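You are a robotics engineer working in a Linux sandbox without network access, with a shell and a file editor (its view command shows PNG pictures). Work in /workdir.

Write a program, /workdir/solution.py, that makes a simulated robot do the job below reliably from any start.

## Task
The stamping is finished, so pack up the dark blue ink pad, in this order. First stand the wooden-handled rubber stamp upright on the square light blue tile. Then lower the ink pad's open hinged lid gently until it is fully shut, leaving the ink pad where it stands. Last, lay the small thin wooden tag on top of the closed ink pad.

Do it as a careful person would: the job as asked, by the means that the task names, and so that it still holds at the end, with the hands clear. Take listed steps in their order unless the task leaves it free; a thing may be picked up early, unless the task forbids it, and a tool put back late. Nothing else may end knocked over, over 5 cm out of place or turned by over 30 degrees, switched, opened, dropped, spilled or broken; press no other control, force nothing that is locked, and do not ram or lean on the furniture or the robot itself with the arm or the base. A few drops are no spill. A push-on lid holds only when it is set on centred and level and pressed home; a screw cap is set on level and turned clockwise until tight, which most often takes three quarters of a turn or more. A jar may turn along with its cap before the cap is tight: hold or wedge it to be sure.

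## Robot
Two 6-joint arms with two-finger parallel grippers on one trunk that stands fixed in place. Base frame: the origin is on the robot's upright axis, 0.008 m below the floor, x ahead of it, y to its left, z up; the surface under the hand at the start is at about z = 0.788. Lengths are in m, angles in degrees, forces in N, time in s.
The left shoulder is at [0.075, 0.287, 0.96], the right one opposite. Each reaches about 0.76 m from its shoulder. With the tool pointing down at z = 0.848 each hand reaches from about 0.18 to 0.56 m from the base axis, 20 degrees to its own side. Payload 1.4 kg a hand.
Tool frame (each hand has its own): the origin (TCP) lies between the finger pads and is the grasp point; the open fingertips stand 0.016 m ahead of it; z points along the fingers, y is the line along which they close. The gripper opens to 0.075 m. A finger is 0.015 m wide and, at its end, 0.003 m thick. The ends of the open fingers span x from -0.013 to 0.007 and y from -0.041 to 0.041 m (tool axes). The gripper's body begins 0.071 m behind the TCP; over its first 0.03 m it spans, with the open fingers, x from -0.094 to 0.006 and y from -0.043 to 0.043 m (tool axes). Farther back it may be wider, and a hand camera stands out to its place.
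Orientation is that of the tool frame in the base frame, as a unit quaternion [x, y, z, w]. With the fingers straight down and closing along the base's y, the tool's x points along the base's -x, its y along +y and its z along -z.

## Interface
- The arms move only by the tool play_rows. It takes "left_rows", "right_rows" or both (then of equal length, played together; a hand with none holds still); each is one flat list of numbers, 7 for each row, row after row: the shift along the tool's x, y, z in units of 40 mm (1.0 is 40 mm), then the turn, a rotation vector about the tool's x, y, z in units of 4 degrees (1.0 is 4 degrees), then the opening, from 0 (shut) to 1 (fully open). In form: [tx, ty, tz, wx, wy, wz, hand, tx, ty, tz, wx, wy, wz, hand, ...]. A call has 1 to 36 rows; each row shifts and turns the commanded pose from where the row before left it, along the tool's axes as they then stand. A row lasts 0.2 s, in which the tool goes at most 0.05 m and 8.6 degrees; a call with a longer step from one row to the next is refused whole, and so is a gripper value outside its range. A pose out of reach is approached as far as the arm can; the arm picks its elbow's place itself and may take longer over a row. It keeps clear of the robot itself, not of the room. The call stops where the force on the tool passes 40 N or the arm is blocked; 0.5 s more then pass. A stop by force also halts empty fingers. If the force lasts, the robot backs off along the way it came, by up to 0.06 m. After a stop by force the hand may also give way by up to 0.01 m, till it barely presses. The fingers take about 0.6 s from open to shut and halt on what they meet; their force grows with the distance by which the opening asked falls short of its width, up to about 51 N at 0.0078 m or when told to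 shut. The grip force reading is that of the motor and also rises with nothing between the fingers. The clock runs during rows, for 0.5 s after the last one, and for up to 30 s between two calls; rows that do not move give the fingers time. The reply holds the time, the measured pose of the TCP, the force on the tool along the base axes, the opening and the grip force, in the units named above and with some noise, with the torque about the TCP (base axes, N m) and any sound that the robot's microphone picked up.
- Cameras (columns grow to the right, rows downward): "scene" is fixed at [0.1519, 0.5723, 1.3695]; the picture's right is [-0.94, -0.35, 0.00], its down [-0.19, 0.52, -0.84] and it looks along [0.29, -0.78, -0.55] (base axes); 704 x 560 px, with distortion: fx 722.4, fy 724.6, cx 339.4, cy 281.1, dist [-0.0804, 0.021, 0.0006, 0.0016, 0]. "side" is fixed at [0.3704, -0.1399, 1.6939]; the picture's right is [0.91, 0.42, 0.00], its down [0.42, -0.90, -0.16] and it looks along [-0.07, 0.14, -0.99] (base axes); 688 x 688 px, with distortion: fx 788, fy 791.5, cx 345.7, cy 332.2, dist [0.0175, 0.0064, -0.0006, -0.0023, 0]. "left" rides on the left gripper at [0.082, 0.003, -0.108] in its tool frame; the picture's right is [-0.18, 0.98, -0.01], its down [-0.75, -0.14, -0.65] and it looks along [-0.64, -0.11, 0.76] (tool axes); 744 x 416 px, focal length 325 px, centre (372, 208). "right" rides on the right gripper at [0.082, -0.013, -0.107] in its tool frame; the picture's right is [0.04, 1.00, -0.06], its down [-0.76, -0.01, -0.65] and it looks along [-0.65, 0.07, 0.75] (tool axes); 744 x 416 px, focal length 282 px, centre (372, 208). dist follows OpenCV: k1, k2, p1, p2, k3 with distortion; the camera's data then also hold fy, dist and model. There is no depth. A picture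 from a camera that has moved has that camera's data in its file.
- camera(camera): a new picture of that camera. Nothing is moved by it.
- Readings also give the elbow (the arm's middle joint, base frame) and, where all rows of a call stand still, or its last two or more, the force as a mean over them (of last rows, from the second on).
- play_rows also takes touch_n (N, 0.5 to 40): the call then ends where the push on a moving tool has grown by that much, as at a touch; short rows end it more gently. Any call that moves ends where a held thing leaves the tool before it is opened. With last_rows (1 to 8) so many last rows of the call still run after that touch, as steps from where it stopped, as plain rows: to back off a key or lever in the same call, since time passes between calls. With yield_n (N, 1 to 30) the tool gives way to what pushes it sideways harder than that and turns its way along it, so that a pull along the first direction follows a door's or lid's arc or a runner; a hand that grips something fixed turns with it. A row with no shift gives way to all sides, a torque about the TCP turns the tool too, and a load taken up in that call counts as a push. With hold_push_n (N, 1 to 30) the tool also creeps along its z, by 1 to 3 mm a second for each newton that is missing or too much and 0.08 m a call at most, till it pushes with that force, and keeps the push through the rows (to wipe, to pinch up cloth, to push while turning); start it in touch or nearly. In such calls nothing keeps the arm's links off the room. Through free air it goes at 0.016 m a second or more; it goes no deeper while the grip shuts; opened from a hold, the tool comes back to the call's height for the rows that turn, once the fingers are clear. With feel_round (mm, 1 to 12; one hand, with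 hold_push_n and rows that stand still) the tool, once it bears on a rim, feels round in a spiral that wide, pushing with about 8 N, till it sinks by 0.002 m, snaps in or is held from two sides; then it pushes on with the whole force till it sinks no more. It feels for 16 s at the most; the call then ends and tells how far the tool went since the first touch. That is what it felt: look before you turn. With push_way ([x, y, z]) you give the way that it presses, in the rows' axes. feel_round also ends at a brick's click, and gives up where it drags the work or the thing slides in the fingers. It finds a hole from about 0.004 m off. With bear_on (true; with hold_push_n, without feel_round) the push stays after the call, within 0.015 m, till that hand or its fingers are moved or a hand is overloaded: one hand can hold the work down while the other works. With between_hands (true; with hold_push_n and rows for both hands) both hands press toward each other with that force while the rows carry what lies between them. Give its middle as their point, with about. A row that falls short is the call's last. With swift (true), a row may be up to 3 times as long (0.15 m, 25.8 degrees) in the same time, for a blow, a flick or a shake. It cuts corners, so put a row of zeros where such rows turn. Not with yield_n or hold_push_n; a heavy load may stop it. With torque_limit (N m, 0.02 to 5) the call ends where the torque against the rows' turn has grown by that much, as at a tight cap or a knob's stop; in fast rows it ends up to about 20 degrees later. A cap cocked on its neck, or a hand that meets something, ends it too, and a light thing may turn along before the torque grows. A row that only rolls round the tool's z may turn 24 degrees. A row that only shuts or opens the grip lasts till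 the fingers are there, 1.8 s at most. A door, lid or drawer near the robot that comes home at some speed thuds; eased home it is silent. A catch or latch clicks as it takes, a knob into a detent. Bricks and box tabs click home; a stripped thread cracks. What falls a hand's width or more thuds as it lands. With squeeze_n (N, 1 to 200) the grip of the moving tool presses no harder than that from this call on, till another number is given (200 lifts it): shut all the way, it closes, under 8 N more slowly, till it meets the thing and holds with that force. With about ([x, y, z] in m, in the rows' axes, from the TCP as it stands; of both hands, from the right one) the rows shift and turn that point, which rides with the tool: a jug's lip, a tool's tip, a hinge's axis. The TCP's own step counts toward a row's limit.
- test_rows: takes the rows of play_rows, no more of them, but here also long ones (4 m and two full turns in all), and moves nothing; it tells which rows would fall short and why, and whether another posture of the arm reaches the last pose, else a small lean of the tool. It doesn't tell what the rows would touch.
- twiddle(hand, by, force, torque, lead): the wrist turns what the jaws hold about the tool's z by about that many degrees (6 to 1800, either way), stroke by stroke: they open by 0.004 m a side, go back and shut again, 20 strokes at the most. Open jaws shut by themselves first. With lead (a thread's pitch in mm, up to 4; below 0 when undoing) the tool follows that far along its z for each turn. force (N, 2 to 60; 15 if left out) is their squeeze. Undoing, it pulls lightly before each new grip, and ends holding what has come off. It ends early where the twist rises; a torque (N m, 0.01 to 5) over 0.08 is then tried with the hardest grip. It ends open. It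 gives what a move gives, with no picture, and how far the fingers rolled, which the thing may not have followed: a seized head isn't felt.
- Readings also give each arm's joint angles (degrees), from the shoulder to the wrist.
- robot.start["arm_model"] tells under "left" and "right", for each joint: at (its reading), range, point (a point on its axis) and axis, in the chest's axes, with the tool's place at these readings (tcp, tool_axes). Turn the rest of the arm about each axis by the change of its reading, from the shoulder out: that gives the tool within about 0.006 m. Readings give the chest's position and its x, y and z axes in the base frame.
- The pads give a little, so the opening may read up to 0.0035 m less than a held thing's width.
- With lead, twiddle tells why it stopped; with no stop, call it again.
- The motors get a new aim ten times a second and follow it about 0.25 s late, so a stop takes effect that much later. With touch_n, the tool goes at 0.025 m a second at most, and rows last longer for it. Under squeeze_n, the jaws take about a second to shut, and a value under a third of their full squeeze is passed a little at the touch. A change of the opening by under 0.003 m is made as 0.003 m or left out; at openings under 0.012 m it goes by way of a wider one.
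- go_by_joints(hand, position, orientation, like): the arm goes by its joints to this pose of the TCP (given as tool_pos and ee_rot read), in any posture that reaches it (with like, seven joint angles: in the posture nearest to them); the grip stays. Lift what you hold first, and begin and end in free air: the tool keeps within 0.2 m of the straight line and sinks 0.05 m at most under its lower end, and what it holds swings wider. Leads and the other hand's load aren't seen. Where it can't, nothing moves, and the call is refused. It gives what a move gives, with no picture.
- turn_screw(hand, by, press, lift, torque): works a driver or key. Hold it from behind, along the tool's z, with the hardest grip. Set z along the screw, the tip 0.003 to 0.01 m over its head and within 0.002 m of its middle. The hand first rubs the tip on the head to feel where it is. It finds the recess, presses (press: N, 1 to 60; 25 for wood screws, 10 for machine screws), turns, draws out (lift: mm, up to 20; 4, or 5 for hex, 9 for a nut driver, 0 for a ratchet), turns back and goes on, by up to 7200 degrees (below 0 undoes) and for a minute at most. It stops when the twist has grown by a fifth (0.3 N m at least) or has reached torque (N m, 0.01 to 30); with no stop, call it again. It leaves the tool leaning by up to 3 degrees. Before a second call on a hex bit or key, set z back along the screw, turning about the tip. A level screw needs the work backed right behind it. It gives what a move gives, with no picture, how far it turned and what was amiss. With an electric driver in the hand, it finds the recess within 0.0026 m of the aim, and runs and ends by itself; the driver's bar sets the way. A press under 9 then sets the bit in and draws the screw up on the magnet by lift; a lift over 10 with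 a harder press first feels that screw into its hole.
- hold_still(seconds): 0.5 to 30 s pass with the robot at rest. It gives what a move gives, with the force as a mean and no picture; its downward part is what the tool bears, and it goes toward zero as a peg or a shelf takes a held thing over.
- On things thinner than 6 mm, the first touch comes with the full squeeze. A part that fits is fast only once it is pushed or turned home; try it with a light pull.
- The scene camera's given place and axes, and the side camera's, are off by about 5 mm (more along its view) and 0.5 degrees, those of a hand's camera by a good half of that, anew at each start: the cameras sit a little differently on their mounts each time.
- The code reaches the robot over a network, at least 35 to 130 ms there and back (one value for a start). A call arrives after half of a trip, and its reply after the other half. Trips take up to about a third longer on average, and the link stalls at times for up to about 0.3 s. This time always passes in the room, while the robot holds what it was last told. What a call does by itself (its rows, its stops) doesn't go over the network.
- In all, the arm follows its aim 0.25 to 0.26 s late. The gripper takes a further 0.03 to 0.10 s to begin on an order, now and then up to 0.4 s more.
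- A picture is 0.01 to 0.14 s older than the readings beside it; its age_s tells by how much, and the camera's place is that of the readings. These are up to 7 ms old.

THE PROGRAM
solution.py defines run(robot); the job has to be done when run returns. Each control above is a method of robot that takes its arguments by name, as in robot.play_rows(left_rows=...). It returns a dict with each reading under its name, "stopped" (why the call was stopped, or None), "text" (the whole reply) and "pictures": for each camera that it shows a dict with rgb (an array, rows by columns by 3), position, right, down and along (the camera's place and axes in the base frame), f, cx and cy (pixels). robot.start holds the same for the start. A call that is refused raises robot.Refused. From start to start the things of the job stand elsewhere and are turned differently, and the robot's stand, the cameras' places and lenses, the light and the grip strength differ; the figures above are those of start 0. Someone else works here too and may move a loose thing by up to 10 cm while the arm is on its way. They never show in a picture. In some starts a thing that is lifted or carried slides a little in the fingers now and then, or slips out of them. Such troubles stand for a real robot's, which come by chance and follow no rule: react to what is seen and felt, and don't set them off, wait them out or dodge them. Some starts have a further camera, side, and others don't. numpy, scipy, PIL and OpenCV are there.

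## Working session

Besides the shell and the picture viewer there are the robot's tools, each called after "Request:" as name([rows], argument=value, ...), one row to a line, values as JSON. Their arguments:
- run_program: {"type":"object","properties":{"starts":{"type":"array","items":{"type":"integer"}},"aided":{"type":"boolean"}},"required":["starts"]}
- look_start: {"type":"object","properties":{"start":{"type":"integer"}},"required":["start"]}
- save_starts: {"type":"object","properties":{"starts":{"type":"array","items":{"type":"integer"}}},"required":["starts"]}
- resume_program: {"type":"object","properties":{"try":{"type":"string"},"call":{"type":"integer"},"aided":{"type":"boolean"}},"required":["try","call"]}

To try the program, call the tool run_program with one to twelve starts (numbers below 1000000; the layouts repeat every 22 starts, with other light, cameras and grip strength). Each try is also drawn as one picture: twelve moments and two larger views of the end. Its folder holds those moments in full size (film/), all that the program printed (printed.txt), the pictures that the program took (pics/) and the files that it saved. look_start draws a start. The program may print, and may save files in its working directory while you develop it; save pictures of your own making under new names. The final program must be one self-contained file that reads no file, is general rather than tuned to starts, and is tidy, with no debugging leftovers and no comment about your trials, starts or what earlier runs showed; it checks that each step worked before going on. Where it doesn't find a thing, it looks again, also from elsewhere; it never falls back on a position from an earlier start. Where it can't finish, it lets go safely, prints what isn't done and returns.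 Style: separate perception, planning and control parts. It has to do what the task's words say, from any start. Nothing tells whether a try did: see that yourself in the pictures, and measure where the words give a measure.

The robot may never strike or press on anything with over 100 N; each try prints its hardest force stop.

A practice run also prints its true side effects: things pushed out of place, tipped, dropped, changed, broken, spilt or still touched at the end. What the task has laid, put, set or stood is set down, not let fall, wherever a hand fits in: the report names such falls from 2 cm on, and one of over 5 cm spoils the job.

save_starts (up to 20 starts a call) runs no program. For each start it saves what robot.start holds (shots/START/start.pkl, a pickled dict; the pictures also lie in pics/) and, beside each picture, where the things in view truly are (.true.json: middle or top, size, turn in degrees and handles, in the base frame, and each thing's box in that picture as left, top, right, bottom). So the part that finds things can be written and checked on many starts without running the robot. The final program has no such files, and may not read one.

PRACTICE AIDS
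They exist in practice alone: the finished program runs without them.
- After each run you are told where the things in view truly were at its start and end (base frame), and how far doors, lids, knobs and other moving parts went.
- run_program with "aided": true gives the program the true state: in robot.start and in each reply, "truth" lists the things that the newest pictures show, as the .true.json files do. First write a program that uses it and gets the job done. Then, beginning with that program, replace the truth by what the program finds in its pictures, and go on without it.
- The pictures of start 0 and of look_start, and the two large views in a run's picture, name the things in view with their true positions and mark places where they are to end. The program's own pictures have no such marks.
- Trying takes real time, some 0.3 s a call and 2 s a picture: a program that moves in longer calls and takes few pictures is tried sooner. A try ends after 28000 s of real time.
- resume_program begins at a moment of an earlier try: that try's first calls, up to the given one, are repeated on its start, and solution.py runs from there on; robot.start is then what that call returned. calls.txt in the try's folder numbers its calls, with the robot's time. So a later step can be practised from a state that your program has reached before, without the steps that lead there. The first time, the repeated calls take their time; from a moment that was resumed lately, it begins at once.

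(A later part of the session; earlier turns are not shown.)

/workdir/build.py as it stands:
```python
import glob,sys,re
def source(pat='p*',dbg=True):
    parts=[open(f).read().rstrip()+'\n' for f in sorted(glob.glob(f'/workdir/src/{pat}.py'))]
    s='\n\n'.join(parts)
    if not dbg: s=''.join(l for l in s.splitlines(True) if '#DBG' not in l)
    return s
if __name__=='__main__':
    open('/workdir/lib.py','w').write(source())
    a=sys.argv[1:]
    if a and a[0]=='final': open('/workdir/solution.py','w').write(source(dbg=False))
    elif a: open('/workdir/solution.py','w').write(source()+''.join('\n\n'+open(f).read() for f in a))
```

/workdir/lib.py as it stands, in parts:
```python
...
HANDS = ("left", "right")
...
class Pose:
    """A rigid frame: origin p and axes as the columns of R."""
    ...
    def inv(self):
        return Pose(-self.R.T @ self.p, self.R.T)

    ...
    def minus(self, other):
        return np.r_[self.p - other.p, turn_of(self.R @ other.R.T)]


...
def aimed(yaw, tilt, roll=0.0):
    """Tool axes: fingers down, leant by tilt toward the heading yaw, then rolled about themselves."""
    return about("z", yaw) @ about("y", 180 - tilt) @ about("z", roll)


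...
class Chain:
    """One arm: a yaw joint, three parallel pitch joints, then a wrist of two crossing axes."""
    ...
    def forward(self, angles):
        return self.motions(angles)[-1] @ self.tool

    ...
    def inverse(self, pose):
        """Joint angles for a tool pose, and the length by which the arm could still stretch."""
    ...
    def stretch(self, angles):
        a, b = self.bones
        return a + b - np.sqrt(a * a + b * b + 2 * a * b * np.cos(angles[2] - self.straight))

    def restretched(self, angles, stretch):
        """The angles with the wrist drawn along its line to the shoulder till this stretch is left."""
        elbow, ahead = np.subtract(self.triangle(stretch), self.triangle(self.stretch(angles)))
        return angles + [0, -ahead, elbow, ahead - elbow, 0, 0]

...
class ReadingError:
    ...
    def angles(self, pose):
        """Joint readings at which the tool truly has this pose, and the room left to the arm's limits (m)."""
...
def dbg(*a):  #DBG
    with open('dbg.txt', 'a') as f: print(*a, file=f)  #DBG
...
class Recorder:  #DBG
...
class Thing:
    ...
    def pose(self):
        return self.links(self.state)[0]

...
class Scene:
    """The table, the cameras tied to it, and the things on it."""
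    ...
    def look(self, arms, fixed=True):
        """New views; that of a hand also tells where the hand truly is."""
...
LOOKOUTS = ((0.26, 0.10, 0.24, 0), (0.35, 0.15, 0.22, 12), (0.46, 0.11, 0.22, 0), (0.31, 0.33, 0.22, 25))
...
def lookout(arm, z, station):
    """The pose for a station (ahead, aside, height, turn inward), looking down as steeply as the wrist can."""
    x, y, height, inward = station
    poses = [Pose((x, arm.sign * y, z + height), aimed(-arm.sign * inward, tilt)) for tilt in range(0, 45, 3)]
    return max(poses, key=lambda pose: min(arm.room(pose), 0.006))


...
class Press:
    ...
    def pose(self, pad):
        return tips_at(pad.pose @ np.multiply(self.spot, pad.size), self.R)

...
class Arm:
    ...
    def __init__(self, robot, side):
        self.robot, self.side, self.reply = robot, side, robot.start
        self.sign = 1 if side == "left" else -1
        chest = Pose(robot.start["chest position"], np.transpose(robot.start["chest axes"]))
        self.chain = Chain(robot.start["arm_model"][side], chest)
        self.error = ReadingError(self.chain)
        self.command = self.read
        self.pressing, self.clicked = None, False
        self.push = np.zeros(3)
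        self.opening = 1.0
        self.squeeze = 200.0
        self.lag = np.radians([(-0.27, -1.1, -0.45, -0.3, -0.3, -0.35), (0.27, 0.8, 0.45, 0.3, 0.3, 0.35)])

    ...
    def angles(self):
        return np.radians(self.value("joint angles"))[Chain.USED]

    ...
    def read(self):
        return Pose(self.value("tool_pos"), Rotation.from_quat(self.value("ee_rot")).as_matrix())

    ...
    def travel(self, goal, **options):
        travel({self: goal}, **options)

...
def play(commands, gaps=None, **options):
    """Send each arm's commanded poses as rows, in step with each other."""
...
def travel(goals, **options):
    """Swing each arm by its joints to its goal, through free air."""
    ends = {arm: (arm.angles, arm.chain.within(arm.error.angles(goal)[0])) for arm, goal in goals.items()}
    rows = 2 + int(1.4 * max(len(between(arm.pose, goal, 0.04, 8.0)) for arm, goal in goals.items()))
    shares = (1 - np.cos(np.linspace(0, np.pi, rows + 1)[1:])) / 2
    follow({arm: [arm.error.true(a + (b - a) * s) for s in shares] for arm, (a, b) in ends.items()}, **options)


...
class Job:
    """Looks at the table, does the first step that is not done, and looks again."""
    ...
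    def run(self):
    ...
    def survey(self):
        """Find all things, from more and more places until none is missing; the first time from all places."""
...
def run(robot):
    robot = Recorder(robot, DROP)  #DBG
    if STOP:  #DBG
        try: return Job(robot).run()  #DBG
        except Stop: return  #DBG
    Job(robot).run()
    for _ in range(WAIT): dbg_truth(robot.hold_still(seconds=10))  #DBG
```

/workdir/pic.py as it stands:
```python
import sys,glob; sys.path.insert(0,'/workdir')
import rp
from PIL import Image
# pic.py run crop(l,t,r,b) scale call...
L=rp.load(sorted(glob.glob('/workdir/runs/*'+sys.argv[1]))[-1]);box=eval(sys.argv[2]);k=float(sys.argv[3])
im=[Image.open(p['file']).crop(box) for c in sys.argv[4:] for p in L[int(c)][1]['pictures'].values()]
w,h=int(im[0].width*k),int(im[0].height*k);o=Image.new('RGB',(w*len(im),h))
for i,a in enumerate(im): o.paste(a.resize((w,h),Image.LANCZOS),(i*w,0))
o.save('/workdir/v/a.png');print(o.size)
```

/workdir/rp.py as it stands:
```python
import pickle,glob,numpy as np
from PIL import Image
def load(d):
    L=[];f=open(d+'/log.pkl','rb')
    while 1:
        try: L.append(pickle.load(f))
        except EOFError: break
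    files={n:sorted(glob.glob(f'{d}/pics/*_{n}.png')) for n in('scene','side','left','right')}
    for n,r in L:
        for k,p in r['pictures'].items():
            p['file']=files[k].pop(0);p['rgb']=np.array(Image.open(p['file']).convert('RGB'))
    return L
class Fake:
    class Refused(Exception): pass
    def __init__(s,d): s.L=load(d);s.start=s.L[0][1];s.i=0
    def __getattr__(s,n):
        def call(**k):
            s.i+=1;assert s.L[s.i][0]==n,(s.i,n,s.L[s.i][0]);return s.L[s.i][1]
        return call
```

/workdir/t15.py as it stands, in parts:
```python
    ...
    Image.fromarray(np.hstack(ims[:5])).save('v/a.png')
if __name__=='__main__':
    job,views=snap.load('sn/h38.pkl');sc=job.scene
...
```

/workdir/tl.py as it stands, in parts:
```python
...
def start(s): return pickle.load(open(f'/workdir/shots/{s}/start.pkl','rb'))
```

View /workdir/v/a.png

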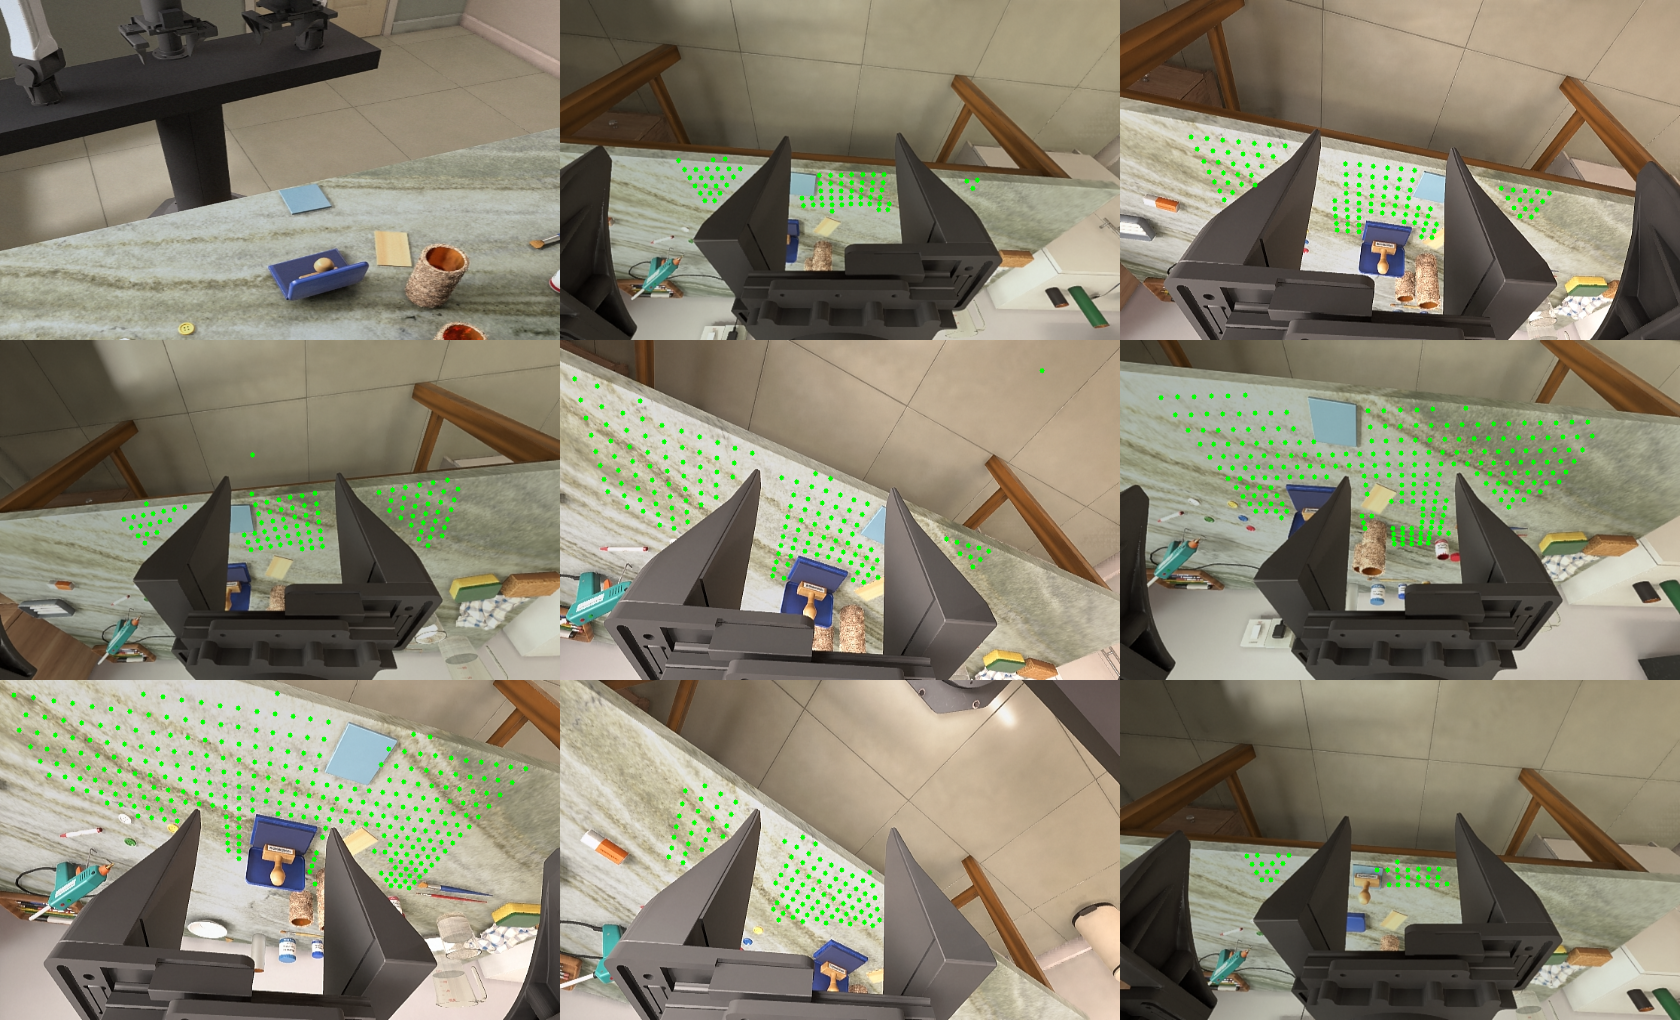

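```bash
cd /workdir && sed -n 210,260p runs/036_start19/dbg.txt | grep -v TRUE | cut -c1-190; python3 - <<'E'
import pickle,numpy as np
f=open('/workdir/runs/036_start19/log.pkl','rb');L=[]
try:
    while 1: L.append(pickle.load(f))
except EOFError: pass
for i in range(92,120):
    n,r=L[i]
    if n!='camera': print(i,n,r['left_joint angles'],r['left_force'])
E
python3 pic.py 036_start19 0,0,744,416 0.7 95 97 99 105 112 116
```

```text
==== lay_tag
transfer tag inf None
transfer tag 3.37 ('left', array([ 8. , -0. , 15.5]), 'tilt 51 hd -33->40', array([575. , 125. , 786.4]), 0, 'room 3 61')
 t 167.2 #93 r 15 [ 260.  -429.9 1026.4] lag [-0.   0.3 -0.5  0.5 -0.1 -0.2] F [-1.5  1.6 -0.6] gap 74.9 
   miss [-0.   0.1  0.  -0.1 -0.3 -0.2] [-0.  -0.3  0.2 -0.2  0.   0.2] [-1. -1.  1. -1. -1. -1.]
 t 171.7 #94 l 19 [684.9  71.3 930.8] lag [-0.  -0.4  1.3 -0.8 -0.1  0.2] F [ 2.2 -1.2 -0.2] gap 67.1 
   miss [-0.1  0.2  1.8  0.2 -0.2 -0.1] [ 0.   0.4 -1.3  0.8  0.1 -0.2] [-1.  1.  1. -1. -1. -1.]
look left (64, 43, 0.4) True [-12.8   1.3   4.7   1.    1.1   0.8]
 t 174.2 #96 l 5 [690.4  70.5 878.9] lag [-0.  -1.   1.8 -1.3 -0.4  0.2] F [ 2.8 -1.7 -0.2] gap 67.1 
   miss [-0.6  1.3 -1.9  0.5  0.3  0.1] [ 0.   0.9 -1.8  1.3  0.3 -0.2] [-1.  1.  1. -1. -1. -1.]
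look left (235, 210, 0.1) True [  4.4  -8.6 -15.1  -0.7   0.   -1.1]
 t 176.5 #98 l 5 [692.2  70.  845.8] lag [ 0.1 -0.5 -0.2 -0.   0.  -0. ] F [11.  -4.4 -1.3] gap 67.1 
   miss [-0.8  1.6 -5.6  0.1  0.5  0. ] [-0.1  0.4  0.2 -0.1 -0.1  0. ] [-1. -1.  1. -1.  1.  1.]
look left (245, 216, 0.11) True [-2.1 11.2  7.6 -0.2 -0.8  0.1]
refit tag (array([-0.3,  0.5,  0. ,  0. ,  0. , -0.2]), 's0.99 c0.72 lid 0.0')
 t 180.1 #101 l 9 [701.5  63.1 812.8] lag [-0.1  1.3 -3.6  2.4 -0.3 -0.1] F [10.  -3.3 -2. ] gap 67.1 
   miss [ 1.5 -1.1 -1.4 -0.1 -0.4  0.1] [ 0.1 -1.5  3.6 -2.5  0.2  0.1] [ 1.  1. -1. -1.  1.  1.]
 t 181.5 #102 l 4 [701.2  65.  812.8] lag [ 0.1  0.6 -1.8  1.1 -0.   0.2] F [-4.9  2.3  0.6] gap 67.1 
   miss [ 1.1  0.8 -1.5  0.1 -0.2 -0.1] [-0.1 -0.7  1.8 -1.2 -0.1 -0.2] [-1. -1. -1.  1. -1. -1.]
 t 183.0 #103 l 4 [700.4  65.1 813.1] lag [ 0.1  0.6 -1.6  0.8 -0.  -0. ] F [-1.3  0.7  0.6] gap 67.1 
   miss [ 0.4  0.9 -1.2 -0.   0.1  0. ] [-0.1 -0.7  1.6 -0.8 -0.1 -0. ] [ 1. -1. -1.  1.  1.  1.]
look left (160, 130, 0.23) True [-1.2 -9.7 -9.3 -0.   0.6 -0.3]
refit tag (array([-0.2,  0.2,  0. ,  0. ,  0. , -0.1]), 's1.00 c0.71 lid 0.0')
 t 186.4 #106 l 7 [703.6  64.4 798.2] lag [-0.2  0.1 -0.1  0.   0.  -0.3] F [ 0.5 -0.6  0.2] gap 67.1 
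   miss [ 1.3  1.5  0.3 -0.1 -0.2  0. ] [-0.2 -0.2  0.5 -0.5 -0.1 -0.1] [-1.  1.  1. -1.  1. -1.]
 t 187.8 #107 l 3 [703.9  65.4 798.2] lag [-0.1  0.1 -0.1  0.   0.1 -0.1] F [-6.5  1.7  0.2] gap 53.8 
 t 189.2 #108 l 2 [703.9  65.4 798.2] lag [-0.1  0.1 -0.1  0.   0.1 -0.1] F [-5.6  1.5 -1.1] gap 49.1 
 t 191.8 #109 l 9 [704.6  65.2 823.7] lag [ 0.3  0.3  0.7 -0.6  0.1  0.2] F [ 5.  -1.1  0. ] gap 49.1 
   miss [ 2.3  2.3  7.8 -0.1 -0.6 -0.1] [-0.3 -0.4 -0.7  0.6 -0.2 -0.3] [ 1.  1. -1.  1.  1.  1.]
 t 195.7 #110 l 16 [568.3 119.4 816.1] lag [-0.   0.5 -0.6  0.4  0.1  0.1] F [-1.4  2.4 -1. ] gap 49.1 
   miss [-0.5 -0.5  2.2 -0.3 -0.2 -0.2] [ 0.  -0.6  0.6 -0.4 -0.2 -0.1] [ 1.  1. -1.  1.  1.  1.]
look left (66, 15, 0.83) False [ 0.  0.  0.  0. -0. -0.]
look right (121, 108, 0.05) True [ 0.7  0.1 -1.2  0.2 -0.4  0. ]
variants ['0:1.00+0.42', '0:1.00+0.42', '0:1.00+0.43']
refit tag (array([ 1. , 11.6,  1.9,  2.5, -3.4,  0.2]), 's1.00 c0.43 lid 0.0')
 t 200.5 #114 l 6 [568.  109.3 814.5] lag [ 0.   0.5 -0.4  0.1  0.   0.2] F [-1.3  2.4  0.3] gap 49.1 
   miss [-0.6  0.4  2.5 -0.  -0.  -0.1] [-0.  -0.5  0.4 -0.1 -0.1 -0.2] [-1.  1. -1.  1. -1.  1.]
look left (231, 200, 0.11) True [ 1.6  6.8  8.8 -0.1 -1.1  0.2]
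variants ['0:1.00+0.68', '0:1.00+0.68', '0:1.00+0.68']
refit tag (array([ 0.9, -9.9, -3.9, -2.7,  3.4, -0.2]), 's1.00 c0.68 lid 0.0')
 t 205.2 #117 l 12 [565.9 117.3 802.6] lag [ 0.3  0.8 -0.1  0.3  0.4  0.1] F [-2.9  2.7  1.5] gap 49.1 
   miss [-0.9 -0.6 -2.7  0.1  0.1 -0.4] [ 0.1  0.1  0.5 -0.8 -0.1 -0.4] [ 1.  1.  1. -1.  1. -1.]
 t 206.8 #118 l 5 [565.4 117.9 802.5] lag [ 0.3  0.8 -0.1  0.1  0.3  0.1] F [0.1 1.  1.1] gap 65.9 
 t 209.8 #119 l 12 [556.9 110.4 849.5] lag [ 0.  -0.3 -0.2  0.2  0.2  0.3] F [ 3.5 -3.  -0.3] gap 65.9 
   miss [-0.9 -0.  -4.2  0.1  0.5 -0.2] [-0.   0.4  0.1 -0.2 -0.3 -0.2] [ 1. -1. -1.  1.  1.  1.]
==== withdraw
93 play_rows [41.1, 6.6, 0.0, 86.9, 83.2, 90.6, 39.6] [0.4, 1.8, 0.1]
94 play_rows [18.4, 69.5, 0.0, 18.0, 38.9, 79.3, -10.3] [2.2, -1.2, -0.2]
96 play_rows [17.8, 76.9, 0.0, 17.5, 31.3, 78.1, -10.7] [2.8, -1.7, -0.2]
98 play_rows [17.3, 62.3, 0.0, 51.3, 12.4, 78.6, -10.5] [11.0, -4.4, -1.3]
101 play_rows [18.7, 81.1, 0.0, 22.9, 21.8, 79.6, -9.8] [10.0, -3.3, -2.0]
102 play_rows [18.5, 81.9, 0.0, 21.1, 23.1, 79.3, -10.1] [-4.9, 2.3, 0.6]
103 play_rows [18.5, 81.9, 0.0, 20.9, 23.5, 79.3, -9.9] [-1.3, 0.7, 0.6]
106 play_rows [17.6, 74.4, 0.0, 38.1, 13.0, 78.9, -10.5] [0.5, -0.6, 0.2]
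107 play_rows [17.5, 74.4, 0.0, 38.1, 13.0, 78.8, -10.7] [-6.5, 1.7, 0.2]
108 play_rows [17.5, 74.4, 0.0, 38.1, 13.0, 78.8, -10.7] [-5.6, 1.5, -1.1]
109 play_rows [17.5, 76.1, 0.0, 28.8, 20.3, 78.8, -10.7] [5.0, -1.1, 0.0]
110 play_rows [29.9, 49.0, 0.0, 78.7, 23.9, 137.4, 58.1] [-1.4, 2.4, -1.0]
114 play_rows [29.8, 51.4, 0.0, 72.4, 31.0, 133.9, 59.8] [-1.3, 2.4, 0.3]
117 play_rows [31.0, 52.7, 0.0, 76.7, 24.6, 137.6, 59.1] [-2.9, 2.7, 1.5]
118 play_rows [31.0, 52.7, 0.0, 76.7, 24.8, 137.7, 59.1] [0.1, 1.0, 1.1]
119 play_rows [32.2, 48.0, 0.0, 73.6, 34.2, 137.9, 61.1] [3.5, -3.0, -0.3]
(3120, 291)
```

```bash
cd /workdir && python3 - <<'E'
from PIL import Image
import numpy as np
a=np.array(Image.open('v/a.png'));Image.fromarray(np.vstack([a[:,:1560],a[:,1560:]])).save('v/b.png')
E
python3 - <<'E'
import pickle
r=pickle.load(open('/workdir/runs/036_start19/log.pkl','rb'))[1]
print(r['arm_model']['left'])
E
```

```text
{'at': [40.91, 11.03, 0.0, 82.58, 86.04, 89.55, 40.83], 'range': [[-148.0, 173.0], [-88.0, 118.0], [0.0, 0.0], [2.0, 175.0], [-88.0, 88.0], [2.0, 178.0], [-118.0, 118.0]], 'point': [[0.06, 0.3, -0.0409], [0.0751, 0.2869, 0.0], [0.0751, 0.2869, 0.0], [0.1133, 0.2538, 0.2591], [0.3009, 0.0912, 0.3036], [0.3311, 0.0651, 0.2299], [0.3013, 0.0906, 0.1943]], 'axis': [[0.0, 0.0, -1.0], [0.6548, 0.7558, 0.0], [0.0, 0.0, 0.0], [0.6548, 0.7558, 0.0], [0.6548, 0.7558, 0.0], [0.7558, -0.6548, 0.0062], [0.0005, 0.01, 1.0]], 'slides': [False, False, False, False, False, False, False], 'tcp': [0.2572, 0.0893, 0.0633], 'tool_axes': [[-1.0, 0.0014, 0.0005], [0.0014, 1.0, -0.01], [-0.0005, -0.01, -1.0]]}
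```

View /workdir/v/b.png

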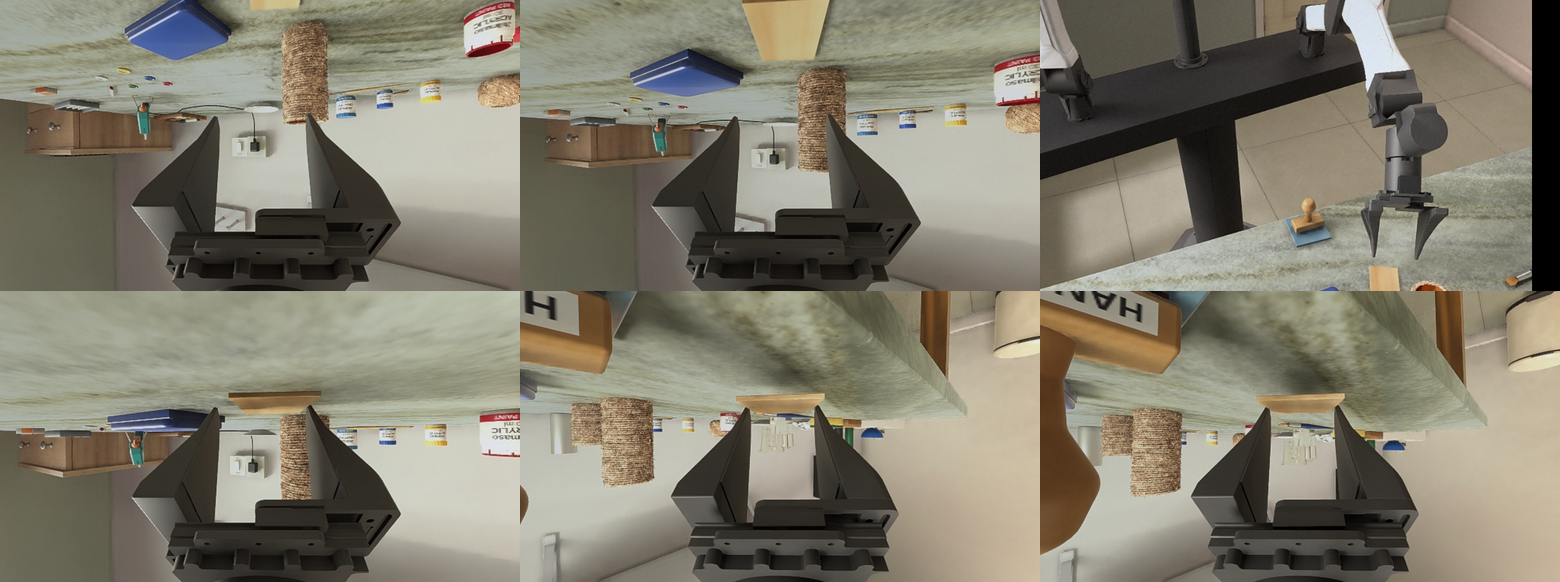

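```bash
cd /workdir && cat rp.py; cat > t18.py <<'E'
import sys,glob,pickle,importlib,os; sys.path.insert(0,'/workdir')
import rp,numpy as np
# t18.py lib run : replay and store every (call, side, angles, seen pose, matches) -> sn/obs_run.pkl
lib=importlib.import_module(sys.argv[1]); lib.dbg=lambda *a:None
d=sorted(glob.glob('/workdir/runs/*'+sys.argv[2]))[-1]; fake=rp.Fake(d)
if not any(n=="camera" and "side" in r["pictures"] for n,r in fake.L): fake.start["pictures"].pop("side",None)
job=lib.Job(fake);obs=[];orig=lib.Scene.learn_from
def lf(s,v):
    seen=v.pose@s.mounts[v.name].inv()
    obs.append(dict(call=fake.i,side=v.name,q=v.angles,p=seen.p,R=seen.R,spots=v.matches[0],cam=(v.pose.p,v.pose.R),f=v.focal[0]));orig(s,v)
lib.Scene.learn_from=lf
try: job.run()
except BaseException as e: print('ended',repr(e)[:100])
pickle.dump(({k:v for k,v in fake.start.items() if k!='pictures'},obs),open('sn/obs_%s.pkl'%d.split('/')[-1],'wb'))
print(d,len(obs))
E
nproc; (for r in 036_start19 036_start4 036_start9 036_start13 036_start21; do python3 t18.py lib36 $r 2>&1 | tail -2 & done; wait)
```

```text
import pickle,glob,numpy as np
from PIL import Image
def load(d):
    L=[];f=open(d+'/log.pkl','rb')
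    while 1:
        try: L.append(pickle.load(f))
        except EOFError: break
    files={n:sorted(glob.glob(f'{d}/pics/*_{n}.png')) for n in('scene','side','left','right')}
    for n,r in L:
        for k,p in r['pictures'].items():
            p['file']=files[k].pop(0);p['rgb']=np.array(Image.open(p['file']).convert('RGB'))
    return L
class Fake:
    class Refused(Exception): pass
    def __init__(s,d): s.L=load(d);s.start=s.L[0][1];s.i=0
    def __getattr__(s,n):
        def call(**k):
            s.i+=1;assert s.L[s.i][0]==n,(s.i,n,s.L[s.i][0]);return s.L[s.i][1]
        return call
2
The stamp stands on the tile, the ink pad is shut and the tag lies on it.
/workdir/runs/036_start9 39
The stamp stands on the tile, the ink pad is shut and the tag lies on it.
/workdir/runs/036_start4 47
The stamp stands on the tile, the ink pad is shut and the tag lies on it.
/workdir/runs/036_start21 47
The stamp stands on the tile, the ink pad is shut and the tag lies on it.
/workdir/runs/036_start13 52
Not done: lay the tag on the ink pad.
/workdir/runs/036_start19 63
```

```bash
cd /workdir && cat > t19.py <<'E'
import sys,pickle
from lib import *
def get(run,side):
    st,obs=pickle.load(open('sn/obs_%s.pkl'%run,'rb'))
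    ch=Chain(st['arm_model'][side],Pose(st['chest position'],np.transpose(st['chest axes'])))
    return ch,[o for o in obs if o['side']==side]
if __name__=='__main__':
  for side in HANDS:
    ch,obs=get(sys.argv[1],side)
    for o in obs:
        if o['call']>135: break
        P=Pose(o['p'],o['R']);q,s=ch.inverse(P)
        print(side[0],'%3d n%3d'%(o['call'],len(o['spots'])),'elb %3.0f'%np.degrees(o['q'][2]),'str read %3.0f true %3.0f'%(ch.stretch(o['q'])*1e3,s*1e3),'dq',np.degrees(q-o['q']),'dx',P.minus(ch.forward(o['q']))*np.repeat((1e3,57.3),3))
E
python3 t19.py 036_start19
```

```text
l  13 n 69 elb  86 str read 100 true  92 dq [-0.8  2.8 -2.9  3.2 -0.2  0.5] dx [ 2.   2.2 -0.   1.8  2.4  1.2]
l  13 n 98 elb  75 str read  71 true  62 dq [-0.3  3.1 -4.1  3.8 -0.5  1.1] dx [ 0.7 -0.7  1.2  0.8  2.7  1.4]
l  13 n233 elb  44 str read  18 true  10 dq [-0.4  4.6 -7.6  6.  -0.4  1. ] dx [-1.1  1.5 -2.7  0.7  2.9  1.2]
l  31 n 23 elb  96 str read 127 true 119 dq [ 1.7  2.6 -3.   3.4 -1.4  3. ] dx [  4.1 -12.1   2.2  -2.6   2.1   1.3]
l  43 n 27 elb  86 str read  99 true  88 dq [-1.8  3.7 -4.3  4.  -0.6 -0.4] dx [6.7 3.8 2.2 1.7 2.9 1.4]
l  70 n 27 elb  86 str read 100 true  88 dq [-1.6  3.9 -4.7  4.4 -0.6 -0.3] dx [6.2 3.1 2.6 1.8 3.1 1.3]
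l  91 n 33 elb  87 str read 102 true  89 dq [-1.6  3.8 -4.6  4.4 -0.7 -0.2] dx [5.6 3.4 3.  1.8 3.2 1.4]
l  95 n 43 elb  18 str read   0 true   6 dq [ 0.2 -7.1 13.1 -0.9  1.1  1.2] dx [-22.3   7.5 -10.6   1.5   5.1   1.4]
l  97 n210 elb  18 str read   0 true   2 dq [ 0.3 -2.   6.3  0.1 -0.7  1. ] dx [-15.8  -2.1 -22.5   0.3   4.8  -0.3]
l 100 n216 elb  51 str read  27 true  20 dq [-0.5  3.  -5.6  6.1 -0.7  0.5] dx [ -2.1   4.1 -10.7   0.2   3.7   0.3]
l 105 n130 elb  21 str read   1 true   2 dq [ 0.3 -0.9  4.   1.4 -0.6  1. ] dx [-16.5  -1.  -21.2   0.4   4.7  -0.1]
l 116 n200 elb  72 str read  66 true  60 dq [-0.8  1.8 -3.   3.7 -0.6 -0. ] dx [-0.1  6.5 -5.9  0.8  2.5  0.5]
r  13 n102 elb  86 str read  99 true 100 dq [ 0.  -0.6  0.4  0.1  1.4  2.2] dx [ 0.6 -2.9  0.6 -0.7 -0.9 -2.3]
r  13 n142 elb  75 str read  71 true  72 dq [ 0.1 -0.5  0.4  0.1  1.2  2.2] dx [-0.8 -2.   1.2 -0.9 -0.6 -2.2]
r  13 n293 elb  44 str read  18 true  19 dq [ 0.1 -0.7  0.9 -0.   1.   2.1] dx [-1.5 -1.7  1.4 -0.4 -0.3 -2.2]
r  13 n 97 elb  94 str read 121 true 121 dq [-0.1 -0.4 -0.   0.   0.6  1.8] dx [-1.  -0.9  1.8 -0.6 -0.4 -1.9]
r  21 n 49 elb  66 str read  54 true  59 dq [ 0.3 -1.2  2.5 -1.6  1.3  2.1] dx [-4.7 -1.2  0.3  1.4 -0.7 -1.7]
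r  24 n 67 elb  47 str read  21 true  25 dq [ 0.1 -1.5  2.7 -0.7  0.7  2. ] dx [-4.4 -1.6  0.5  1.3  0.1 -1.4]
r  32 n276 elb  91 str read 112 true 117 dq [ 0.1 -1.1  2.  -1.2  0.7  1.4] dx [-3.4 -3.5  2.2  1.2 -0.8 -1.1]
r  35 n220 elb  89 str read 108 true 114 dq [ 0.  -1.2  2.1 -1.1  0.7  1.4] dx [-3.2 -4.4  2.1  1.1 -0.7 -1.2]
r  44 n 98 elb  87 str read 101 true 102 dq [ 0.1 -0.5  0.4  0.2  1.3  2.1] dx [ 0.1 -2.8  0.5 -0.8 -0.8 -2.1]
r  47 n181 elb  64 str read  49 true  53 dq [ 0.3 -1.2  2.  -0.2  0.9  2.2] dx [-6.9 -0.5 -2.6  1.   1.4 -1.6]
r  49 n230 elb  67 str read  54 true  58 dq [ 0.3 -1.3  2.  -0.3  0.9  2.2] dx [-6.7 -0.6 -1.3  1.   1.2 -1.6]
r  52 n255 elb  69 str read  59 true  63 dq [ 0.3 -1.2  2.  -0.3  0.9  2.2] dx [-6.7 -0.7 -1.7  1.   1.3 -1.6]
r  54 n213 elb  50 str read  25 true  29 dq [ 0.2 -1.6  2.9 -0.6  0.7  2.2] dx [-6.8 -1.8 -2.8  1.   1.5 -1.6]
r  57 n250 elb  75 str read  71 true  76 dq [ 0.  -1.2  2.  -0.2  0.8  2.1] dx [-6.3 -3.9 -2.5  1.1  1.4 -1.7]
r  61 n269 elb  90 str read 111 true 116 dq [-0.  -1.2  1.8 -0.1  0.7  2.1] dx [-5.7 -4.4 -0.5  1.3  1.3 -1.6]
r  71 n 76 elb  85 str read  97 true  97 dq [ 0.1 -0.3  0.   0.4  1.3  2.1] dx [ 0.5 -2.7  1.1 -1.  -0.7 -2.1]
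r  74 n214 elb  37 str read  11 true  13 dq [ 0.1 -1.3  2.2 -0.4  0.8  2.1] dx [-4.1 -1.2  0.2  0.7  0.7 -2. ]
r  76 n204 elb  49 str read  24 true  27 dq [ 0.2 -1.3  1.8 -0.1  0.8  2.1] dx [-4.7 -0.3  2.   0.7  0.6 -1.8]
r  79 n210 elb  53 str read  30 true  33 dq [ 0.1 -1.2  1.7 -0.1  0.8  2. ] dx [-4.7 -1.2  1.3  0.7  0.7 -1.9]
r  92 n 79 elb  85 str read  97 true  97 dq [-0.1 -0.3 -0.1  0.5  1.2  2. ] dx [ 1.2 -2.9  1.6 -0.9 -0.7 -2.2]
r 113 n108 elb  97 str read 129 true 128 dq [-0.5  0.1 -0.4  0.2  0.2  1.6] dx [-1.2 -1.3  1.3 -0.1  0.1 -2.1]
r 125 n 88 elb  86 str read  98 true  99 dq [ 0.  -0.4  0.3  0.3  1.2  2.1] dx [ 0.5 -2.7  0.6 -0.8 -0.7 -2.1]
r 128 n210 elb  60 str read  41 true  44 dq [ 0.4 -1.2  1.9 -0.3  1.   2.3] dx [-6.8 -0.6 -0.8  0.8  0.8 -1.9]
r 130 n225 elb  62 str read  45 true  49 dq [ 0.4 -1.2  1.9 -0.3  1.   2.2] dx [-7.1  0.2 -0.7  0.7  0.8 -1.8]
r 133 n242 elb  66 str read  53 true  57 dq [ 0.3 -1.2  1.8 -0.2  0.9  2.2] dx [-6.9 -1.1 -0.3  0.7  0.8 -1.9]
```

```bash
cd /workdir && cat > e10.py <<'E'
def run(robot):
    robot = Recorder(robot, ())
    job = Job(robot); job.survey(); sc = job.scene
    for arm in job.arms:
        P = Pose((0.6, arm.sign * 0.2, sc.z + 0.16), aimed(-arm.sign * 10, 45))
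        arm.travel(P)
        q0 = arm.angles
        for s in (0.045, 0.03, 0.022, 0.016, 0.012, 0.009, 0.006, 0.004, 0.002, 0.0007, 0.004, 0.012, 0.03):
            q = arm.chain.restretched(q0, s); a = arm.chain.inverse(arm.command)[0]
            play({arm: [arm.chain.forward(a + (q - a) * k / 4) for k in (1, 2, 3, 4, 4)]})
            v = sc.look([arm], fixed=False)
            if v:
                seen = v[0].pose @ sc.mounts[arm.side].inv(); qt, st = arm.chain.inverse(seen)
                dbg('S', arm.side[0], 'elb %4.1f read %4.1f true %4.1f' % (np.degrees(arm.angles[2]), arm.chain.stretch(arm.angles) * 1e3, st * 1e3), np.degrees(qt - arm.angles), seen.minus(arm.read) * np.repeat((1e3, 57.3), 3), len(v[0].matches[0]), (arm.chain.forward(arm.angles).p - arm.read.p) * 1e3)
        arm.travel(lookout(arm, sc.z, LOOKOUTS[-1]))
E
python3 build.py e10.py
```

```text
(no output)
```

Request:
run_program(starts=[19,6,7,8,17], aided=true)

```text
start 19: the program ran to its end; ended at 113 s after 70 calls; force stops 0; side effects: none; picture: runs/037_start19/film.png
truly, at the start (base frame, m): rubber stamp middle [0.732, -0.079, 0.833], turned -97.0 degrees; drip tile middle [0.541, 0.008, 0.788], turned -10.0 degrees; ink pad lid middle [0.751, -0.081, 0.829], turned to 95.4 degrees (shut 0.0, open 180.0); wooden tag middle [0.714, 0.06, 0.786], turned -33.0 degrees; ink pad middle [0.706, -0.076, 0.792], turned -97.0 degrees
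truly, at the end (base frame, m): rubber stamp middle [0.732, -0.079, 0.833], turned -97.0 degrees; drip tile middle [0.541, 0.008, 0.788], turned -10.0 degrees; ink pad lid middle [0.751, -0.081, 0.829], turned to 95.4 degrees (shut 0.0, open 180.0); wooden tag middle [0.714, 0.06, 0.786], turned -33.0 degrees; ink pad middle [0.706, -0.076, 0.792], turned -97.0 degrees
truly, parts that move: ink pad lid turns from 0 (shut) to 180 (open) degrees: 95.4 at the start, 95.4 to 95.4 on the way, 95.4 at the end; loaded hot glue stick slides from 0 (shut) to 46 (open) mm: 0 at the start, 0 to 0 on the way, 0 at the end

start 6: the program ran to its end; ended at 111 s after 70 calls; force stops 0; side effects: none; picture: runs/037_start6/film.png
truly, at the start (base frame, m): rubber stamp middle [0.672, -0.067, 0.831], turned -92.0 degrees; drip tile middle [0.574, -0.191, 0.785], turned -108.0 degrees; ink pad lid middle [0.687, -0.068, 0.827], turned to 90.7 degrees (shut 0.0, open 180.0); wooden tag middle [0.504, 0.102, 0.784], turned -53.0 degrees; ink pad middle [0.645, -0.067, 0.789], turned -92.0 degrees
truly, at the end (base frame, m): rubber stamp middle [0.672, -0.067, 0.831], turned -92.0 degrees; drip tile middle [0.574, -0.191, 0.785], turned -108.0 degrees; ink pad lid middle [0.687, -0.068, 0.827], turned to 90.7 degrees (shut 0.0, open 180.0); wooden tag middle [0.504, 0.102, 0.784], turned -53.0 degrees; ink pad middle [0.645, -0.067, 0.789], turned -92.0 degrees; crayon middle [0.68, -0.434, 0.786], turned -139.0 degrees; button middle [0.694, -0.281, 0.784], turned 57.0 degrees; wide blue brush middle [0.695, 0.359, 0.788], turned -86.0 degrees
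truly, parts that move: ink pad lid turns from 0 (shut) to 180 (open) degrees: 90.7 at the start, 90.7 to 90.7 on the way, 90.7 at the end; glue gun trigger turns from 0 (shut) to 24 (open) degrees: -0 at the start, -0 to -0 on the way, -0 at the end; loaded hot glue stick slides from 0 (shut) to 46 (open) mm: 0 at the start, 0 to 0 on the way, 0 at the end

start 7: the program ran to its end; ended at 106 s after 70 calls; force stops 0; side effects: none; picture: runs/037_start7/film.png
truly, at the start (base frame, m): rubber stamp middle [0.719, 0.041, 0.835], turned -90.0 degrees; drip tile middle [0.594, -0.044, 0.79], turned 172.0 degrees; ink pad lid middle [0.766, 0.041, 0.79], turned to 180.0 degrees (shut 0.0, open 180.0); wooden tag middle [0.522, 0.252, 0.789], turned -17.0 degrees; ink pad middle [0.693, 0.041, 0.794], turned -90.0 degrees
truly, at the end (base frame, m): rubber stamp middle [0.719, 0.041, 0.835], turned -90.0 degrees; drip tile middle [0.594, -0.044, 0.79], turned 172.0 degrees; ink pad lid middle [0.766, 0.041, 0.79], turned to 180.0 degrees (shut 0.0, open 180.0); wooden tag middle [0.522, 0.252, 0.789], turned -17.0 degrees; ink pad middle [0.693, 0.041, 0.794], turned -90.0 degrees
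truly, parts that move: ink pad lid turns from 0 (shut) to 180 (open) degrees: 180 at the start, 180 to 180 on the way, 180 at the end; glue gun trigger turns from 0 (shut) to 24 (open) degrees: -0 at the start, -0 to -0 on the way, -0 at the end; loaded hot glue stick slides from 0 (shut) to 46 (open) mm: 0 at the start, 0 to 0 on the way, 0 at the end

start 8: the program ran to its end; ended at 111 s after 70 calls; force stops 0; side effects: none; picture: runs/037_start8/film.png
truly, at the start (base frame, m): rubber stamp middle [0.722, 0.09, 0.83], turned -83.0 degrees; drip tile middle [0.545, -0.032, 0.785], turned -170.0 degrees; ink pad lid middle [0.738, 0.092, 0.827], turned to 90.7 degrees (shut 0.0, open 180.0); wooden tag middle [0.527, 0.12, 0.784], turned 113.0 degrees; ink pad middle [0.696, 0.087, 0.789], turned -83.0 degrees
truly, at the end (base frame, m): rubber stamp middle [0.722, 0.09, 0.83], turned -83.0 degrees; drip tile middle [0.545, -0.032, 0.785], turned -170.0 degrees; ink pad lid middle [0.738, 0.092, 0.827], turned to 90.7 degrees (shut 0.0, open 180.0); wooden tag middle [0.527, 0.12, 0.784], turned 113.0 degrees; ink pad middle [0.696, 0.087, 0.789], turned -83.0 degrees
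truly, parts that move: ink pad lid turns from 0 (shut) to 180 (open) degrees: 90.7 at the start, 90.7 to 90.7 on the way, 90.7 at the end; glue gun trigger turns from 0 (shut) to 24 (open) degrees: -0 at the start, -0 to -0 on the way, -0 at the end; loaded hot glue stick slides from 0 (shut) to 46 (open) mm: 0 at the start, 0 to 0 on the way, 0 at the end

start 17: the program ran to its end; ended at 109 s after 70 calls; force stops 0; side effects: none; picture: runs/037_start17/film.png
truly, at the start (base frame, m): rubber stamp middle [0.683, -0.051, 0.831], turned -91.0 degrees; drip tile middle [0.561, -0.164, 0.786], turned -111.0 degrees; ink pad lid middle [0.729, -0.052, 0.786], turned to 180.0 degrees (shut 0.0, open 180.0); wooden tag middle [0.489, 0.053, 0.785], turned -112.0 degrees; ink pad middle [0.656, -0.051, 0.79], turned -91.0 degrees
truly, at the end (base frame, m): rubber stamp middle [0.683, -0.051, 0.831], turned -91.0 degrees; drip tile middle [0.561, -0.164, 0.786], turned -111.0 degrees; ink pad lid middle [0.729, -0.052, 0.786], turned to 180.0 degrees (shut 0.0, open 180.0); wooden tag middle [0.489, 0.053, 0.785], turned -112.0 degrees; ink pad middle [0.656, -0.051, 0.79], turned -91.0 degrees; crayon middle [0.672, -0.435, 0.787], turned -133.0 degrees; wide blue brush middle [0.696, 0.391, 0.789], turned -67.0 degrees
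truly, parts that move: ink pad lid turns from 0 (shut) to 180 (open) degrees: 180 at the start, 180 to 180 on the way, 180 at the end; glue gun trigger turns from 0 (shut) to 24 (open) degrees: -0 at the start, -0 to -0 on the way, -0 at the end; loaded hot glue stick slides from 0 (shut) to 46 (open) mm: 0 at the start, 0 to 0 on the way, 0 at the end
```

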